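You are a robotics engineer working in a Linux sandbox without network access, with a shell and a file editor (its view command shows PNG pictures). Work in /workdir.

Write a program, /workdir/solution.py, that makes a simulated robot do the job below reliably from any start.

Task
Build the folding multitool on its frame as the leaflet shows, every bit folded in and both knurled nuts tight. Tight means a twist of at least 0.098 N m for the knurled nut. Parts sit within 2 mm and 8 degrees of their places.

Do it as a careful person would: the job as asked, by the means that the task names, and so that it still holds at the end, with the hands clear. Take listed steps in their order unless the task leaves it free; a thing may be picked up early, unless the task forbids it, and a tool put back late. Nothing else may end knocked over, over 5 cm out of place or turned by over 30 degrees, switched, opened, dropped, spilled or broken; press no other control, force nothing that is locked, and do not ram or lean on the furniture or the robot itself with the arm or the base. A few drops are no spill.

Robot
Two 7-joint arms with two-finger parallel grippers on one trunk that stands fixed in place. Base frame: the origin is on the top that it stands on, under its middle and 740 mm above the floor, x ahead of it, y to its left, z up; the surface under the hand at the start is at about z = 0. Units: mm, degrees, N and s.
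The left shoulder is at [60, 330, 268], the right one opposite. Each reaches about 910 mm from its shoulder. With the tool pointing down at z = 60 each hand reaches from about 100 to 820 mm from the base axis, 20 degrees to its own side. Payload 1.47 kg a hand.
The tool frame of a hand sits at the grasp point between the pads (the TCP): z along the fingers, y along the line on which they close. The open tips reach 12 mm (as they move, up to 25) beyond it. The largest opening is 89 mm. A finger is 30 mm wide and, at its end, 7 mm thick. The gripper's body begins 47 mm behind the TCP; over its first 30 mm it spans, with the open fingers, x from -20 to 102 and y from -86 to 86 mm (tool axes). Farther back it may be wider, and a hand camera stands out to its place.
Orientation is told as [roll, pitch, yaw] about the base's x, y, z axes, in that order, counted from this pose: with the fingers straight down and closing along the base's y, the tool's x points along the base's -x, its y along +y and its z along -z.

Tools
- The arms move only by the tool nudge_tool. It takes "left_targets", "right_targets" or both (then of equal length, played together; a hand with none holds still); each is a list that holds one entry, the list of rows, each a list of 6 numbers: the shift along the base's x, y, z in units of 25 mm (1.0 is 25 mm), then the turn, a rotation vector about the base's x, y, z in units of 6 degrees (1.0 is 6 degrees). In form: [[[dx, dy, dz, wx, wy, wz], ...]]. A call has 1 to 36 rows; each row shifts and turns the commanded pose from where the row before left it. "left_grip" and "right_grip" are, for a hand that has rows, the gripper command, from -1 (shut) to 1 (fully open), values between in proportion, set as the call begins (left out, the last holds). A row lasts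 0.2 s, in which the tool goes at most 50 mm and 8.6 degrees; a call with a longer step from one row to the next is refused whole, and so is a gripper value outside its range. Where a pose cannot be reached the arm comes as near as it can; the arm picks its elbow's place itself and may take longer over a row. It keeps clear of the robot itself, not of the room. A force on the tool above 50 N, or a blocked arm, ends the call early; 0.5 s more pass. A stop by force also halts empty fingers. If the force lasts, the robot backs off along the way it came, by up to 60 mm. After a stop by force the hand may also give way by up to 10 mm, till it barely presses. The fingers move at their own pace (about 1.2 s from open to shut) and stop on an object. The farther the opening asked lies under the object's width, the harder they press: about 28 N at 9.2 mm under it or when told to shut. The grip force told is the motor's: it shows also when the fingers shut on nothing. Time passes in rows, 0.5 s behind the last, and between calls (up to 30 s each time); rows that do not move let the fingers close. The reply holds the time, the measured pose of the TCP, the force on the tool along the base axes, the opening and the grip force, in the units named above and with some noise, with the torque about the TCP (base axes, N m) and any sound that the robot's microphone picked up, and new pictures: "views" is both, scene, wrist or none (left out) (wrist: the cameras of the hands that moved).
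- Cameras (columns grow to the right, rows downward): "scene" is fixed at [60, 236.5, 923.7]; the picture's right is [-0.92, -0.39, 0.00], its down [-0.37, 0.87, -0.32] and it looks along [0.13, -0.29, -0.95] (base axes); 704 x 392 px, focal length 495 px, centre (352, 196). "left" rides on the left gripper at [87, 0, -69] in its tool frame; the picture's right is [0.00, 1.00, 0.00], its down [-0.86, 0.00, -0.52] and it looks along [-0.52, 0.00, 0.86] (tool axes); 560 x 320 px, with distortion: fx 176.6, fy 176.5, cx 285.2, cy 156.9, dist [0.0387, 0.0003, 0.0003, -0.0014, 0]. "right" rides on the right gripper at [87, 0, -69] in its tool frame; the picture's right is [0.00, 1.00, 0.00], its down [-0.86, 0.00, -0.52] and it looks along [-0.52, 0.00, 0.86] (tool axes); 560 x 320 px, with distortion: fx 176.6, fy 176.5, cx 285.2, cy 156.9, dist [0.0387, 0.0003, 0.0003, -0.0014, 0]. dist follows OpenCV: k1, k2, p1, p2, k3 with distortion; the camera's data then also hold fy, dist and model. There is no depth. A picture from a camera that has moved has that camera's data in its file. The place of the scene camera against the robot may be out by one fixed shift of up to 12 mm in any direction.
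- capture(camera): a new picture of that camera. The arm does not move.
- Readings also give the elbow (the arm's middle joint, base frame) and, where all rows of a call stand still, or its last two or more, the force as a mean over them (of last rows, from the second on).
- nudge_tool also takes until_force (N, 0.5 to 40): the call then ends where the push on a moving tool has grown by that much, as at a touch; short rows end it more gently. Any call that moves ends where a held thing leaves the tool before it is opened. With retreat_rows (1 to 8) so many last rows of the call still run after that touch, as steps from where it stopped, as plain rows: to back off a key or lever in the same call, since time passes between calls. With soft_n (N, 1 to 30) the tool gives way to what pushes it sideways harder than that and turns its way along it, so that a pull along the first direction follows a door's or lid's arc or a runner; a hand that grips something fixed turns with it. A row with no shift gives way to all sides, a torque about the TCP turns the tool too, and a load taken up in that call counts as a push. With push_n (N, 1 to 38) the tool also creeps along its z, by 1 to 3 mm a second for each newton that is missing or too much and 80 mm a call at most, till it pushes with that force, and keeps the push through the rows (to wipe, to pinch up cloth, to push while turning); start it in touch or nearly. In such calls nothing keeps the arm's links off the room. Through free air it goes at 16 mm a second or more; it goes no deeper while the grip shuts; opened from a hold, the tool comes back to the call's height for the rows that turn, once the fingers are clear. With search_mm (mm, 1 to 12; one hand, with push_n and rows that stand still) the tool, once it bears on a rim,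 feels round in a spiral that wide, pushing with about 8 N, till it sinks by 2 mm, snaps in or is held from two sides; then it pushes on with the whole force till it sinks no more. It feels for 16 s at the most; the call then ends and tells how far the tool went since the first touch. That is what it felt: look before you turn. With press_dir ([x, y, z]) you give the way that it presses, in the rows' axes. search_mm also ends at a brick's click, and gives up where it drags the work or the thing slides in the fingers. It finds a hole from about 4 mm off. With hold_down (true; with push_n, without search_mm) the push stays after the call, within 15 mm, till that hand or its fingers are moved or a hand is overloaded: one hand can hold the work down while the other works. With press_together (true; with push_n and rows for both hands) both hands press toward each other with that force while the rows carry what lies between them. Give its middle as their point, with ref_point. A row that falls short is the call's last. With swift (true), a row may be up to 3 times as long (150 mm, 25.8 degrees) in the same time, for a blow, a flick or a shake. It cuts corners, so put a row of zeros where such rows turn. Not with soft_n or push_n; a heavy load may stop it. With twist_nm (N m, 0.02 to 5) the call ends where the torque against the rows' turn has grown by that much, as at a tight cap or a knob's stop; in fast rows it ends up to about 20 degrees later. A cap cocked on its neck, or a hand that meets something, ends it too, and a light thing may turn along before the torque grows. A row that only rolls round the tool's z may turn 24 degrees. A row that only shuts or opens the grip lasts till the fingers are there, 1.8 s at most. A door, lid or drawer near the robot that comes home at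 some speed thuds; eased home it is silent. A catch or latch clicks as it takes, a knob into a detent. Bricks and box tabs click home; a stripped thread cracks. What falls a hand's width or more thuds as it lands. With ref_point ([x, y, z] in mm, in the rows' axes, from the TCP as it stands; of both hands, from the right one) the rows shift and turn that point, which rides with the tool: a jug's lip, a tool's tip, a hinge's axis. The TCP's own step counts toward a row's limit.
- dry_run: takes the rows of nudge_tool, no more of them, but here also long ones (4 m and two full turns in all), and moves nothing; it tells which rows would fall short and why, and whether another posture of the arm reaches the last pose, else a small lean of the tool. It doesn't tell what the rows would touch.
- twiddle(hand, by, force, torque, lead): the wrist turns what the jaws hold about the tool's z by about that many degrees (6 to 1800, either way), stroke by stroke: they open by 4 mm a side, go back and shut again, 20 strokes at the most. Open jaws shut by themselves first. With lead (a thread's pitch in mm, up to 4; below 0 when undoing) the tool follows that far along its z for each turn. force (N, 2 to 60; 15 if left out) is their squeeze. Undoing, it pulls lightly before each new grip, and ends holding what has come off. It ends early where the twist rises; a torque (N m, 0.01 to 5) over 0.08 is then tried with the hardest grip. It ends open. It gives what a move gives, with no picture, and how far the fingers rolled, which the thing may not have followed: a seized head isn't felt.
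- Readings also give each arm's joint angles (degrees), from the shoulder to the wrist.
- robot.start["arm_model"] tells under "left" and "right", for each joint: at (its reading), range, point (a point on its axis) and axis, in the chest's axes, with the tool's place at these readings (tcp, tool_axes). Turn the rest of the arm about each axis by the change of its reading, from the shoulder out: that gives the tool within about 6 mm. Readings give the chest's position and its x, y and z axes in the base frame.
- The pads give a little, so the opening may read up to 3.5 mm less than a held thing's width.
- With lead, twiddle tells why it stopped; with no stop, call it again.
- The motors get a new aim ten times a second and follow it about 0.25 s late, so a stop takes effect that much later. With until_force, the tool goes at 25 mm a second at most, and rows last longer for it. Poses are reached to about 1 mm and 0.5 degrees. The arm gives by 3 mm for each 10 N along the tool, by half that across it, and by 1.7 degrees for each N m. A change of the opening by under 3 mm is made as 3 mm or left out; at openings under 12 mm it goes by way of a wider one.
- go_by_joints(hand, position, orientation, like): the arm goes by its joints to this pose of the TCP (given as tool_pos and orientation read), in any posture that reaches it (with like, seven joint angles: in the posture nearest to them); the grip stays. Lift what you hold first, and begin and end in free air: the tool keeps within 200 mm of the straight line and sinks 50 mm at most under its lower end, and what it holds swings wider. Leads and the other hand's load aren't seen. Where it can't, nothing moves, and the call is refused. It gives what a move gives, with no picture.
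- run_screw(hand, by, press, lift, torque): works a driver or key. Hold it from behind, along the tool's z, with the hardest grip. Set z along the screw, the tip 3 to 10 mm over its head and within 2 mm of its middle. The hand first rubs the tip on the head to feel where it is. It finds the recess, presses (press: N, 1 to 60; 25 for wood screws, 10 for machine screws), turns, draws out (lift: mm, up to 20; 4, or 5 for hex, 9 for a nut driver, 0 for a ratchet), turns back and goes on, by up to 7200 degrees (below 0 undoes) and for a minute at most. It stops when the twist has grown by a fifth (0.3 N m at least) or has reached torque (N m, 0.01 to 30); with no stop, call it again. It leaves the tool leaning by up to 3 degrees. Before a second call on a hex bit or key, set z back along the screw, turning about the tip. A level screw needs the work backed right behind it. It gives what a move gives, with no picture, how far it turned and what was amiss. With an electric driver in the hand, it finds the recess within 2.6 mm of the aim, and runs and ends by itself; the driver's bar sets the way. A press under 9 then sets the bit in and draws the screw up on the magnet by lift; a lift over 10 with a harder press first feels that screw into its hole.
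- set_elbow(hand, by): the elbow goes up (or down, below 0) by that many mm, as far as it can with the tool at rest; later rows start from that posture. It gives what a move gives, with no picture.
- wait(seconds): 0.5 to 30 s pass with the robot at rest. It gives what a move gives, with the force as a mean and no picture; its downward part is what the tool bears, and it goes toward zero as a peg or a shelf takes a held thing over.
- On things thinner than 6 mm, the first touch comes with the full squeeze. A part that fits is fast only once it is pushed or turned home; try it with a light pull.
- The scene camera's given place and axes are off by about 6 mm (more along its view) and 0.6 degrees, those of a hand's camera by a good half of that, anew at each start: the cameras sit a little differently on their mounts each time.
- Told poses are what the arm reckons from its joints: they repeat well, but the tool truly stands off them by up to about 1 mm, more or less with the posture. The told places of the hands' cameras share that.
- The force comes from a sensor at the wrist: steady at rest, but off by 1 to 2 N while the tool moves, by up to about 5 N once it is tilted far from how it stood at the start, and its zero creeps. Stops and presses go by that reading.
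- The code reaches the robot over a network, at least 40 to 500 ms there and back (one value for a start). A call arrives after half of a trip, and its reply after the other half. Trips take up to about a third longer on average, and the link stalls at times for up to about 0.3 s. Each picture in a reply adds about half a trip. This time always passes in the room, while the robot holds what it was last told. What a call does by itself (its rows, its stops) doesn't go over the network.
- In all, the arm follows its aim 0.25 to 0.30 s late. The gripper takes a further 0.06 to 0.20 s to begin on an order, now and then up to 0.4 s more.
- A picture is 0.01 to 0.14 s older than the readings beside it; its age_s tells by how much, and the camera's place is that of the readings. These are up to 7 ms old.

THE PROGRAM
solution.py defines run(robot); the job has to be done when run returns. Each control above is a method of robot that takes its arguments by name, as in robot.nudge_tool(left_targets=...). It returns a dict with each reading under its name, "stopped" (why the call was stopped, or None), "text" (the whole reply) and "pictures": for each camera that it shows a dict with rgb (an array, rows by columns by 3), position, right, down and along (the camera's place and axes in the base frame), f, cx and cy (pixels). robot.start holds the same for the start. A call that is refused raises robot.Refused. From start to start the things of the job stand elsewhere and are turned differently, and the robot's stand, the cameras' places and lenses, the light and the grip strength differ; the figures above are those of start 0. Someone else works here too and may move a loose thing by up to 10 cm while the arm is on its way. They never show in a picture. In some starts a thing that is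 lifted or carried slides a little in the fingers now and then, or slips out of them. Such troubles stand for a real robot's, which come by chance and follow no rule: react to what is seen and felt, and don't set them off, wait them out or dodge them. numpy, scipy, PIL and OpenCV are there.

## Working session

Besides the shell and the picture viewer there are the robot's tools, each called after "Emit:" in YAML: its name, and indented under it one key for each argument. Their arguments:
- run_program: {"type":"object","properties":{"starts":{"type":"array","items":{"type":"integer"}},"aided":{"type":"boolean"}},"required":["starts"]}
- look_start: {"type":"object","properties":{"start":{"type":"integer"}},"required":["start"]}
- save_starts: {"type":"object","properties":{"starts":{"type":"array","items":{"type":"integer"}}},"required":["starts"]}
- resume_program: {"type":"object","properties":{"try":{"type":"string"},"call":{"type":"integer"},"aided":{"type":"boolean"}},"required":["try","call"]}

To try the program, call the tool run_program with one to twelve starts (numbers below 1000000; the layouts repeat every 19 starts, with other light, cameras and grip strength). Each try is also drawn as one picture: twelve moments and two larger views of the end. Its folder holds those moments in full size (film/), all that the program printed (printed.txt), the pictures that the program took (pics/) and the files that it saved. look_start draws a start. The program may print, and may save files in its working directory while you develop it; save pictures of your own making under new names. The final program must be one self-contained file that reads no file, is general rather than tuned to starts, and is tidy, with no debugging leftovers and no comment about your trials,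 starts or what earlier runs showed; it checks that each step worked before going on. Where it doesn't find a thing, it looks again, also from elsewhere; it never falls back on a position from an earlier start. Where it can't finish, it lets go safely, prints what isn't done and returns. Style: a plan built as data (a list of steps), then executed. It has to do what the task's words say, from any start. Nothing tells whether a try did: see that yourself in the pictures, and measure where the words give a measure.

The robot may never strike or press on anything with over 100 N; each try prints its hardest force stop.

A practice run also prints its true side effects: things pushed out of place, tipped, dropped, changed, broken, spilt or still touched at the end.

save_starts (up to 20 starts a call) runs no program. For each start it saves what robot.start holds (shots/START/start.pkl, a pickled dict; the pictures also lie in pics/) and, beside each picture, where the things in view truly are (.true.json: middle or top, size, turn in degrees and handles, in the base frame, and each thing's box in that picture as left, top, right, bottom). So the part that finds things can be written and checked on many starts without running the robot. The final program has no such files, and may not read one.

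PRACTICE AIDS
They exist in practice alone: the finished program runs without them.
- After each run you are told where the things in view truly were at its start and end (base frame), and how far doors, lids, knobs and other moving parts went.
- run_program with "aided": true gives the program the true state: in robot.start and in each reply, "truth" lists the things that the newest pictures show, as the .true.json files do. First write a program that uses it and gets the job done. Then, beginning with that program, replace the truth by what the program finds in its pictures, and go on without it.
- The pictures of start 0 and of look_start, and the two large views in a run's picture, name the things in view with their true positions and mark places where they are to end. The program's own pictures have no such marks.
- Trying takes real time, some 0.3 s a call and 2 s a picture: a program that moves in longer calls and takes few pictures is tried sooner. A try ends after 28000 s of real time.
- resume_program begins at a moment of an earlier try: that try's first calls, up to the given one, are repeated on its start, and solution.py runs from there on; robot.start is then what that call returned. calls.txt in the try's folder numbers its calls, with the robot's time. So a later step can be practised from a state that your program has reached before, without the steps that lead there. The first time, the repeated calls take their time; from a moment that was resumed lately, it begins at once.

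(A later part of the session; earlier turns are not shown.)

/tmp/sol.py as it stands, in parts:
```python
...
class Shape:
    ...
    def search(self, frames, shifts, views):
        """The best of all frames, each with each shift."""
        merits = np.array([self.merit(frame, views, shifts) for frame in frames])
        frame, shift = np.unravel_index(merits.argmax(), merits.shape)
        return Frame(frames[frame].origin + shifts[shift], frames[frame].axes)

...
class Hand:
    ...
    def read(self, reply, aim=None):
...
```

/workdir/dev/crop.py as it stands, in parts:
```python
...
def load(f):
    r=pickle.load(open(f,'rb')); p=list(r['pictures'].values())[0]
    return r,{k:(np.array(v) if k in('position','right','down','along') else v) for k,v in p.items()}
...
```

```bash
cd /workdir; for s in 135 139 142 136 148; do python3 -c "
import json; d=json.load(open('runs/049_start$s/pics/000_left.json')); print($s, d['position'])"; done; grep -h NOREACH runs/048_start125/log.txt | cut -c1-330 | sed -n 1,12p; grep -c NOREACH runs/048*/log.txt; grep -h "GRASP\|MEAS nut" runs/048_start125/log.txt | tail -24
```

```text
135 [305.4, 244.1, 420.5]
139 [284.0, 129.4, 409.8]
142 [298.8, 70.5, 440.3]
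136 [312.5, 232.3, 332.4]
148 [284.0, 128.9, 375.7]
  NOREACH left 3 [ 153. -328.    6.] -44 [0. 0. 0.] left hand would fall short: row 7, 8 (row 7: the arm would meet the robot's body; short by 57.0 mm and 14.0 degrees; no clear posture reaches the last pose from here)
  NOREACH left 3 [ 159. -328.    6.] 181 [ 0. -0.  0.] left hand would fall short: row 7, 8 (row 7: the arm would meet the other arm; short by 51.0 mm and 3.0 degrees; no clear posture reaches the last pose from here)
  NOREACH right 3 [ 147. -335.   13.] -134 [-23.  22.  -0.] right hand would fall short: row 3 (row 3: the arm would meet the robot's body; short by 27.0 mm and 0.0 degrees; no clear posture reaches the last pose from here)
  NOREACH right 3 [ 151. -321.   15.] -74 [38. 11.  0.] right hand would fall short: row 4 (row 4: the arm would meet the robot's body; short by 26.0 mm and 0.0 degrees; no clear posture reaches the last pose from here)
  NOREACH right 3 [ 145. -333.   13.] -149 [-16.  27.  -0.] right hand would fall short: row 3 (row 3: the arm would meet the robot's body; short by 27.0 mm and 0.0 degrees; no clear posture reaches the last pose from here)
  NOREACH right 3 [ 144. -331.   13.] -164 [-9. 31. -0.] right hand would fall short: row 3 (row 3: the arm would meet the robot's body; short by 26.0 mm and 0.0 degrees; no clear posture reaches the last pose from here)
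  NOREACH right 3 [ 149. -321.   15.] -59 [34. 21.  0.] right hand would fall short: row 4 (row 4: the arm would meet the robot's body; short by 19.0 mm and 0.0 degrees; no clear posture reaches the last pose from here)
  NOREACH right 3 [ 144. -328.   13.] -179 [-1. 32. -0.] right hand would fall short: row 3 (row 3: the arm would meet the robot's body; short by 25.0 mm and 0.0 degrees; no clear posture reaches the last pose from here)
  NOREACH right 3 [ 144. -326.   13.] -194 [ 8. 31. -0.] right hand would fall short: row 4 (row 4: the arm would meet the robot's body; short by 26.0 mm and 0.0 degrees; no clear posture reaches the last pose from here)
  NOREACH right 3 [ 147. -323.   15.] -44 [28. 29.  0.] right hand would fall short: row 4 (row 4: the arm would meet the robot's body; short by 19.0 mm and 0.0 degrees; no clear posture reaches the last pose from here)
  NOREACH right 3 [ 145. -324.   13.] -209 [16. 28. -0.] right hand would fall short: row 4 (row 4: the arm would meet the robot's body; short by 27.0 mm and 0.0 degrees; no clear posture reaches the last pose from here)
  NOREACH right 3 [ 146. -322.   13.] -224 [22. 23. -0.] right hand would fall short: row 4 (row 4: the arm would meet the robot's body; short by 27.0 mm and 0.0 degrees; no clear posture reaches the last pose from here)
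runs/048_start114/log.txt:0
runs/048_start115/log.txt:0
runs/048_start118/log.txt:63
runs/048_start119/log.txt:0
runs/048_start120/log.txt:9
runs/048_start121/log.txt:0
runs/048_start122/log.txt:0
runs/048_start123/log.txt:45
runs/048_start125/log.txt:109
runs/048_start126/log.txt:0
runs/048_start128/log.txt:0
runs/048_start131/log.txt:43
GRASP right [ 242.96 -159.69   20.5 ] -90 lean 0 gap 23 cost -2.4 True
GRASP left [360.68 140.34  14.5 ] 90 lean 0 gap 25 cost 2.6 True
GRASP left [359.42 139.41  20.5 ] 90 lean 0 gap 25 cost -1.4 True
GRASP right [ 193.38 -160.41   14.5 ] -90 lean 0 gap 23 cost 1.2 True
GRASP right [ 194.91 -160.15   20.5 ] -90 lean 0 gap 23 cost -2.7 True
GRASP left [248.71 236.57  14.5 ] 90 lean 0 gap 25 cost 3.2 True
GRASP left [249.79 239.55  20.5 ] 91 lean 0 gap 25 cost -2.8 True
GRASP left [ 193.18 -204.33   14.5 ] 88 lean 0 gap 23 cost 3.6 True
GRASP left [ 194.8  -204.94   20.5 ] 88 lean 0 gap 23 cost 0.6 True
GRASP right [ 354.54 -165.07   15.5 ] -90 lean 0 gap 27 cost 3.0 True
GRASP right [ 354.67 -165.31   20.5 ] -90 lean 0 gap 27 cost -1.0 True
GRASP right [242.75 -94.78  13.4 ] -232 lean 0 gap 27 cost 87.5 False
MEAS nut 0 True 1.87 [236.13 -86.34  19.5 ] y0.0 t0.0 [73, 74] TRUE [236.0, -86.0, 14.0] y-76.0 t0
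GRASP right [236.13 -86.34  10.5 ] -90 lean 0 gap 27 cost 2.2 True
MEAS nut 0 True 1.79 [235.68 -85.94  19.5 ] y0.0 t0.0 [75, 76] TRUE [236.0, -86.0, 14.0] y-76.0 t0
GRASP right [235.68 -85.94  10.5 ] -90 lean 0 gap 27 cost -0.8 True
GRASP right [ 145.68 -332.99   13.25] -182 lean -32 gap 27 cost 22.2 False
MEAS nut 0 True 1.84 [ 149.51 -332.3    10.5 ] y0.0 t0.0 [90, 91] TRUE [150.0, -332.0, 5.0] y1.0 t0
GRASP right [ 144.31 -332.17   13.09] -1 lean 55 gap 27 cost 25.2 False
MEAS nut 0 True 1.91 [ 149.34 -332.53   10.5 ] y0.0 t0.0 [92, 93] TRUE [150.0, -332.0, 5.0] y1.0 t0
GRASP right [ 144.14 -332.38   13.09] -2 lean 55 gap 27 cost 22.2 False
GRASP right [349.32 -21.16  10.5 ] -120 lean 0 gap 27 cost 3.9 True
MEAS nut 0 True 1.82 [348.89 -19.67  19.5 ] y0.0 t0.0 [94, 95] TRUE [349.0, -20.0, 14.0] y-90.0 t0
GRASP right [348.89 -19.67  10.5 ] -120 lean 0 gap 27 cost 0.9 True
```

```bash
cd /workdir; ls runs/049_start135/pics/*.png | wc -l; ls runs/049_start135/pics/*.png | xargs -n1 basename | sed 's/.png//' | tr '\n' ' ' | cut -c1-2600; cat runs/049_start135/pics/2*_right.json | head -c 700
```

```text
205
000_left 000_right 000_scene 013_right 018_right 023_right 027_right 032_right 036_right 041_right 045_right 050_right 057_right 061_right 066_right 073_left 078_left 083_left 087_left 093_left 098_left 1026_left 102_left 1030_left 1058_left 1062_left 107_left 1089_left 1093_left 1123_left 1127_left 112_left 1160_left 1164_left 1191_left 1195_left 119_left 1227_left 1231_left 123_left 1261_left 1265_left 1293_left 1297_left 130_left 1324_left 1328_left 134_left 1360_left 1364_left 1395_left 1399_left 1427_left 1431_left 1458_left 1462_left 1492_left 1497_left 1527_left 1531_left 1554_left 1558_left 155_left 1564_right 1569_right 1573_right 1581_left 1585_left 1602_left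 1620_left 1630_right 1634_right 1652_right 1670_right 1677_right 1681_right 1701_right 1721_right 1728_right 1732_right 1748_right 175_left 1770_right 1779_left 1783_left 1805_left 1810_left 1817_right 1821_right 1825_right 1833_left 1837_left 183_right 1854_left 1873_left 1882_right 1886_right 188_right 1903_right 1920_right 1929_left 1933_left 1954_left 1959_left 1966_right 1970_right 1974_right 1982_left 1986_left 2004_left 2025_left 2033_right 2037_right 2053_right 206_right 2077_right 2081_right 2085_right 2101_right 2105_right 2127_right 2131_right 2135_right 2142_left 2146_left 2154_right 2158_right 2179_left 2183_left 2208_right 2212_right 2232_right 2236_right 2252_right 2257_right 226_right 2287_right 2291_right 2297_right 2301_right 2318_right 235_left 2368_right 2372_right 2389_right 239_left 2438_right 2442_right 260_left 264_left 272_right 276_right 280_right 288_left 293_left 321_left 326_left 356_left 360_left 388_left 392_left 423_left 427_left 455_left 459_left 489_left 493_left 526_left 530_left 558_left 562_left 590_left 594_left 625_left 630_left 650_left 654_left 661_right 665_right 669_right 677_left 681_left 709_left 713_left 741_left 745_left 767_left 771_left 778_right 782_right 786_right 794_left 798_left 827_left 831_left 859_left 863_left 892_left 896_left 928_left 932_left 960_left 964_left 991_left 995_left 
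{"position": [245.0, -123.5, 170.7], "right": [1.0, 0.0027, -0.0028], "down": [0.0038, -0.8547, 0.5192], "along": [-0.0009, -0.5192, -0.8547], "f": 176.6, "cx": 285.2, "cy": 156.9, "fy": 176.5, "dist": [0.0387, 0.0003, 0.0003, -0.0014, 0], "model": "radial", "age_s": 0.015}{"position": [245.1, -66.5, 170.5], "right": [1.0, 0.0027, -0.0029], "down": [0.0038, -0.8547, 0.5189], "along": [-0.001, -0.5189, -0.8548], "f": 176.6, "cx": 285.2, "cy": 156.9, "fy": 176.5, "dist": [0.0387, 0.0003, 0.0003, -0.0014, 0], "model": "radial", "age_s": 0.019}{"position": [310.1, 8.3, 171.7], "right": [1.0, 0.0027, 0.0003], "down": [0.0021, -0.8566, 0.5159], "along": [0.0016, -0.5159, -0.8566], "f": 176.6, "cx"
```

```bash
cd /workdir; cat > dev/mont.py <<'E'
import sys
from PIL import Image, ImageDraw
d='/workdir/runs/'+sys.argv[1]+'/pics/'; cols=int(sys.argv[2]); n=sys.argv[3:]
import glob
w=1680//cols; h=w*320//560
W=Image.new('RGB',(w*cols,h*((len(n)+cols-1)//cols)))
for i,x in enumerate(n):
    f=glob.glob(d+x+'_*.png')[0]
    im=Image.open(f).convert('RGB').resize((w,h),Image.LANCZOS); ImageDraw.Draw(im).text((4,4),x,fill=(255,255,0)); W.paste(im,((i%cols)*w,(i//cols)*h))
W.save('/tmp/m.png')
E
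python3 dev/mont.py 049_start135 3 235 239 288 293 321 326 356 360 388 392 423 427
```

```text
(no output)
```

View /tmp/m.png

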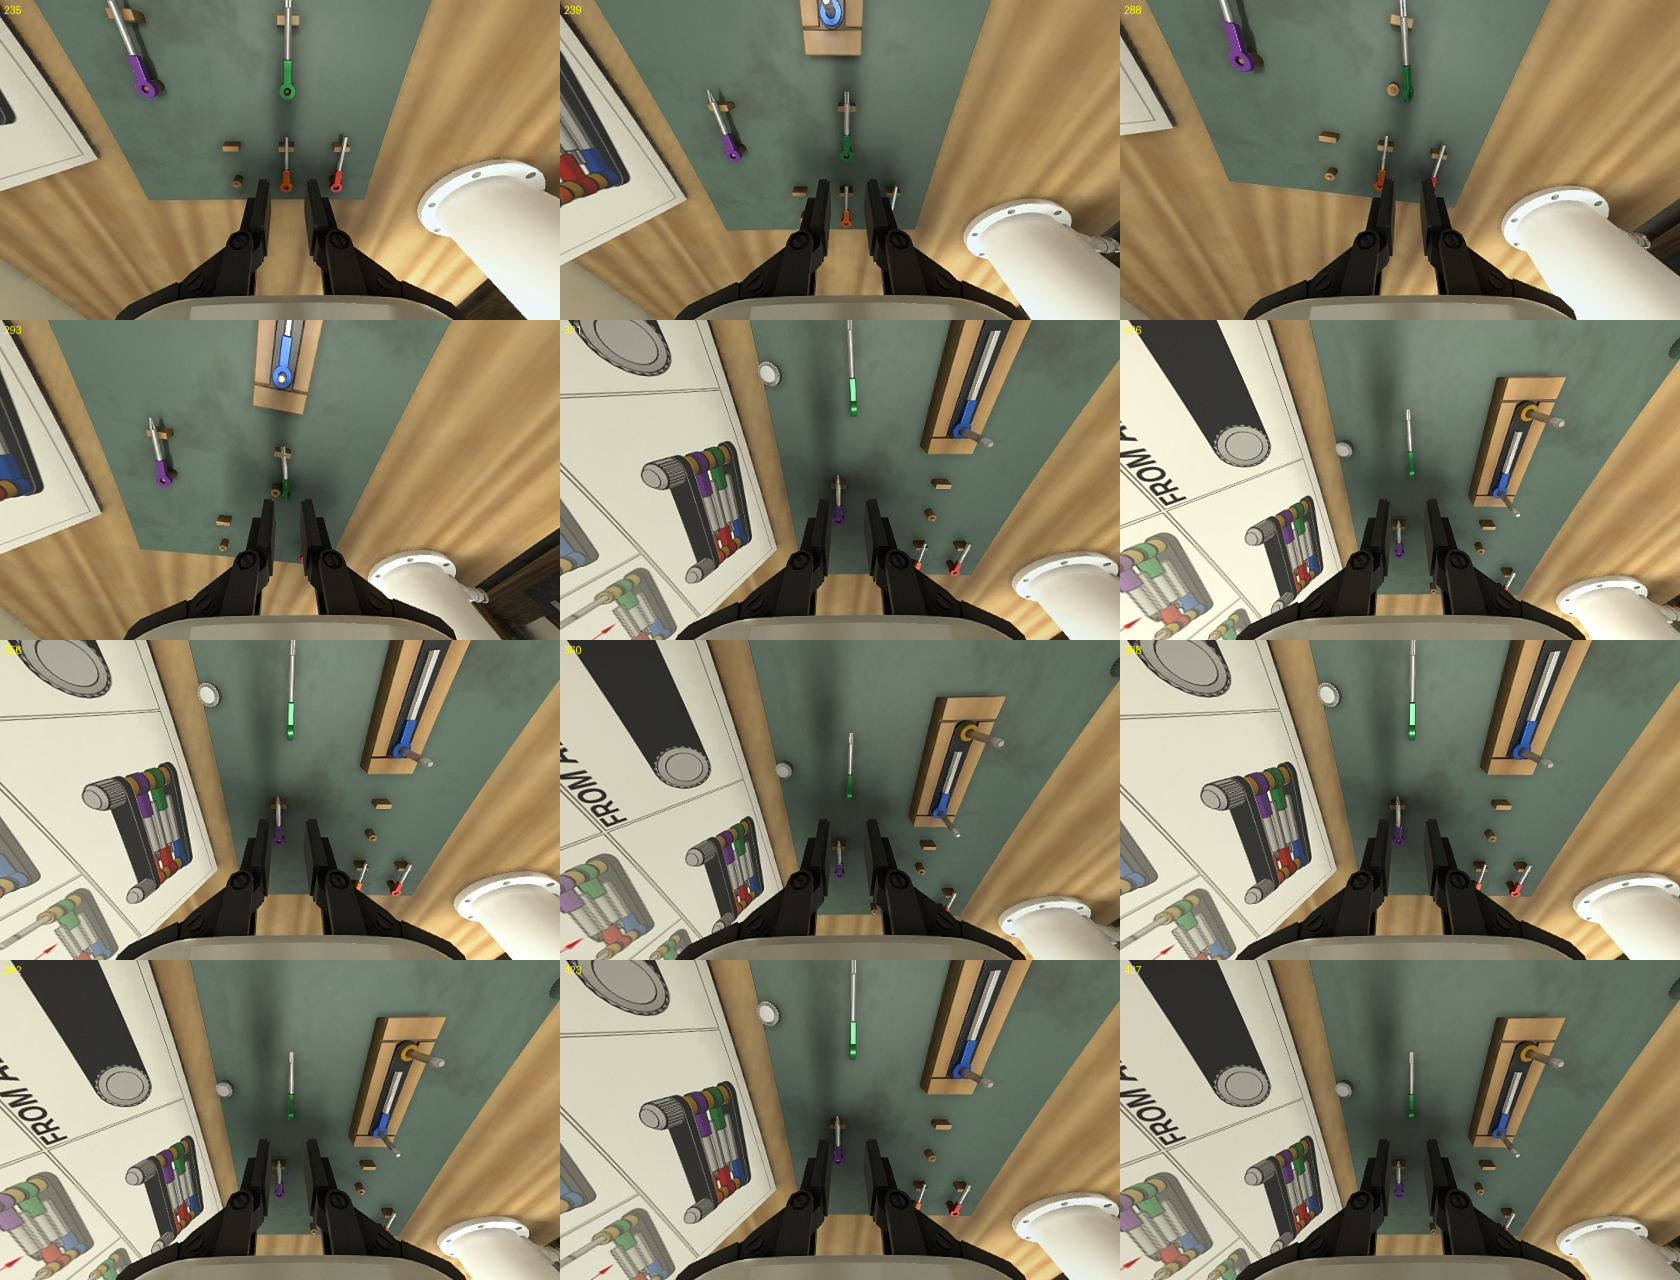

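```bash
cd /workdir; python3 - <<'E'
import glob,re
for f in sorted(glob.glob('runs/0[234]*/log.txt')):
    L=open(f).read().split('\n')
    for i,l in enumerate(L):
        if l.startswith('LETGO'):
            m=re.search(r' g ([\d.]+) ([\d.]+)',L[i-1])
            if m and float(m.group(1))<9.5:
                nxt=next((x for x in L[i:] if x.startswith('MEAS '+l.split()[1])),'')
                print(f[5:17],l[:32],'|',L[i-1][4:62].split('F')[0],'g',m.group(1),m.group(2),'|',nxt[-42:])
E
```

```text
034_start39/ LETGO orange bit foot 10.1 F [0. | l t875 [399.7  -9.6  11.3] 90.1 [ 0.  -0.2]  g 6.8 27.4 | 68, 69] TRUE [400.0, -6.0, 11.0] y-90.0 t0
041_start101 LETGO orange bit foot 10.2 F [0. | l t1017 [398.7  -4.4  11.1] 90.2 [0.2 0.1]  g 5.0 25.8 | , 71] TRUE [399.0, -10.0, 14.0] y-90.0 t90
041_start101 LETGO orange bit foot 10.5 F [0. | l t1067 [417.7  11.5  11.9] 45.0 [-0.  -0.1]  g 5.3 26.2 | , 73] TRUE [399.0, -7.0, 14.0] y-135.0 t90
041_start101 LETGO orange bit foot 9.7 F [0.5 | l t1119 [417.5  11.5  11.1] 45.4 [0.1 0. ]  g 5.3 25.6 | , 75] TRUE [399.0, -7.0, 14.0] y-135.0 t90
041_start101 LETGO orange bit foot 10.2 F [0. | l t1164 [417.3  11.9  10.8] 45.0 [-0.1 -0.1]  g 5.3 26.0 | , 77] TRUE [399.0, -7.0, 14.0] y-134.0 t90
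041_start101 LETGO orange bit foot 9.8 F [0.9 | l t1298 [415.3 -32.3  11.4] 270.3 [0. 0.]  g 5.3 26.0 | 85, 86] TRUE [415.0, -4.0, 14.0] y90.0 t90
041_start101 LETGO orange bit foot 10.4 F [-0 | r t1352 [417.7 -24.5  11. ] -45.0 [-0.   0.3]  g 5.3 26.0 | 7, 88] TRUE [400.0, -6.0, 14.0] y134.0 t90
041_start101 LETGO orange bit foot 9.8 F [-0. | r t1394 [417.4 -24.1  10.5] -44.8 [0.1 0.1]  g 5.3 26.0 | 9, 90] TRUE [400.0, -6.0, 14.0] y135.0 t90
041_start101 LETGO orange bit foot 9.6 F [-0. | r t1436 [417.5 -24.4  10.5] -44.7 [ 0.1 -0.2]  g 5.3 26.2 | 1, 92] TRUE [400.0, -6.0, 14.0] y135.0 t90
041_start101 LETGO orange bit foot 9.9 F [-0. | r t1488 [417.6 -23.9  11.2] -45.0 [-0.1  0.2]  g 5.3 26.4 | 3, 94] TRUE [400.0, -5.0, 14.0] y135.0 t90
041_start101 LETGO orange bit foot 10.3 F [-0 | r t1534 [417.8 -24.2  11.1] -45.0 [-0.1 -0.1]  g 5.3 26.5 | 5, 96] TRUE [400.0, -6.0, 14.0] y134.0 t90
041_start101 LETGO orange bit foot 10.3 F [-0 | r t1580 [417.  -23.9  10.8] -45.0 [-0.   0.1]  g 5.3 26.1 | 7, 98] TRUE [399.0, -6.0, 14.0] y135.0 t90
041_start101 LETGO orange bit foot 10.5 F [-0 | r t1631 [417.4 -25.2  11.1] -45.0 [ 0.1 -0.1]  g 5.3 26.4 | , 100] TRUE [400.0, -6.0, 14.0] y135.0 t90
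041_start101 LETGO orange bit foot 10.3 F [-0 | r t1684 [417.2 -24.5  11.7] -44.9 [-0.2 -0.1]  g 5.3 25.8 | , 102] TRUE [400.0, -6.0, 14.0] y135.0 t90
041_start101 LETGO orange bit foot 9.5 F [-0. | r t1736 [418.  -25.1  10.4] -44.6 [ 0.1 -0.1]  g 5.3 26.0 | , 104] TRUE [400.0, -6.0, 14.0] y135.0 t90
041_start101 LETGO orange bit foot 9.2 F [-0. | r t1786 [417.  -24.   10.2] -45.1 [0. 0.]  g 5.3 26.0 | , 106] TRUE [400.0, -5.0, 14.0] y134.0 t90
041_start101 LETGO orange bit foot 9.9 F [-0. | r t1828 [417.7 -23.5  11.3] -45.0 [0. 0.]  g 5.3 26.2 | , 108] TRUE [400.0, -5.0, 14.0] y134.0 t90
041_start101 LETGO orange bit foot 9.6 F [-0. | r t1878 [417.3 -23.7  10.4] -44.6 [0. 0.]  g 5.3 26.3 | , 110] TRUE [400.0, -6.0, 14.0] y135.0 t90
041_start101 LETGO orange bit foot 9.1 F [-0. | r t1925 [417.4 -24.3  10.1] -45.1 [-0.1  0.1]  g 5.3 26.4 | , 112] TRUE [399.0, -6.0, 14.0] y135.0 t90
041_start101 LETGO orange bit foot 10.5 F [-0 | r t1979 [417.5 -23.8  10.9] -44.8 [-0.3 -0.1]  g 5.3 26.0 | , 114] TRUE [400.0, -5.0, 14.0] y135.0 t90
041_start101 LETGO orange bit foot 10.0 F [-0 | r t2022 [417.5 -24.   11.2] -44.8 [-0.3 -0.1]  g 5.3 25.6 | , 116] TRUE [400.0, -5.0, 14.0] y135.0 t90
041_start101 LETGO orange bit foot 10.7 F [-0 | r t2074 [417.6 -24.2  11.6] -44.8 [0.2 0.1]  g 5.3 26.1 | , 118] TRUE [400.0, -6.0, 14.0] y135.0 t90
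041_start101 LETGO orange bit foot 10.1 F [-0 | r t2121 [417.8 -24.2  11.3] -44.6 [-0.1 -0.1]  g 5.3 26.3 | , 120] TRUE [400.0, -5.0, 14.0] y135.0 t90
041_start101 LETGO orange bit foot 9.9 F [-0. | r t2244 [381.6 -39.9  10.4] -134.8 [0.1 0.1]  g 5.3 25.7 | , 129] TRUE [401.0, -20.0, 14.0] y45.0 t90
041_start101 LETGO orange bit foot 9.8 F [-0. | r t2291 [418.3 -24.7  11. ] -45.0 [-0.1  0.1]  g 5.3 25.4 | , 131] TRUE [401.0, -5.0, 14.0] y134.0 t90
041_start101 LETGO orange bit foot 9.8 F [-0. | r t2334 [417.4 -24.4  11.5] -45.0 [0. 0.]  g 5.3 26.4 | , 133] TRUE [400.0, -6.0, 14.0] y135.0 t90
041_start101 LETGO orange bit foot 9.7 F [-0. | r t2379 [417.3 -24.3  11. ] -44.8 [0. 0.]  g 5.3 26.6 | , 135] TRUE [400.0, -5.0, 14.0] y135.0 t90
041_start101 LETGO orange bit foot 10.0 F [-0 | r t2423 [417.8 -24.3  11.4] -44.7 [0.1 0.1]  g 5.3 25.9 | , 137] TRUE [400.0, -6.0, 14.0] y135.0 t90
041_start101 LETGO orange bit foot 9.9 F [-0. | r t2465 [417.8 -23.9  11. ] -44.7 [0.1 0.1]  g 5.3 25.3 | , 139] TRUE [400.0, -6.0, 14.0] y135.0 t90
041_start101 LETGO orange bit foot 9.5 F [-0. | r t2507 [417.4 -24.   10.8] -44.8 [0.1 0.1]  g 5.3 26.1 | , 141] TRUE [400.0, -5.0, 14.0] y135.0 t90
041_start101 LETGO orange bit foot 9.9 F [-0. | r t2555 [417.6 -24.7  11.1] -44.6 [0.1 0.1]  g 5.3 26.2 | , 143] TRUE [400.0, -6.0, 14.0] y135.0 t90
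041_start101 LETGO orange bit foot 10.7 F [-0 | r t2602 [417.9 -24.5  11.6] -45.0 [ 0.1 -0.1]  g 5.3 25.9 | , 145] TRUE [401.0, -6.0, 14.0] y135.0 t90
041_start101 LETGO orange bit foot 10.3 F [-0 | r t2645 [417.2 -24.6  11.2] -44.8 [0. 0.]  g 5.3 25.7 | , 147] TRUE [400.0, -6.0, 14.0] y135.0 t90
041_start101 LETGO orange bit foot 10.1 F [-0 | r t2688 [417.2 -24.3  11.2] -44.7 [0.1 0.1]  g 5.3 26.4 | , 149] TRUE [400.0, -6.0, 14.0] y135.0 t90
041_start101 LETGO orange bit foot 10.1 F [-0 | r t2735 [417.4 -24.1  10.9] -44.7 [-0.1 -0. ]  g 5.3 26.5 | , 151] TRUE [400.0, -5.0, 14.0] y135.0 t90
041_start101 LETGO orange bit foot 9.6 F [-0. | r t2787 [417.4 -23.7  10.3] -45.0 [-0.1  0. ]  g 5.3 26.6 | , 153] TRUE [400.0, -5.0, 14.0] y135.0 t90
041_start101 LETGO orange bit foot 10.1 F [-0 | r t2832 [417.5 -23.8  11. ] -45.0 [ 0.1 -0.1]  g 5.3 25.8 | 
045_start101 LETGO orange bit foot 16.0 F [0. | l t1364 [400.  -38.7  18.5] 90.5 [-0.2 34.8]  g 5.3 25.6 | 4, 35] TRUE [406.0, -7.0, 12.0] y88.0 t180
046_start101 LETGO orange bit foot 16.6 F [0. | l t986 [402.6 -21.   22.6] 89.8 [-0.1 35. ]  g 5.3 25.8 | 0 [5, 6] TRUE [393.0, -5.0, 12.0] y82.0 t0
048_start122 LETGO red bit foot 10.8 F [-0.2, | l t588 [400.1  -1.4  11.4] 90.1 [ 0.3 -0.3]  g 6.7 22.5 | , 66] TRUE [401.0, -5.0, 12.0] y-90.0 t180
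```

```bash
cd /workdir; python3 dev/mont.py 049_start135 3 625 630 677 681 709 713 794 798 1527 1531 1581 1585
```

```text
(no output)
```

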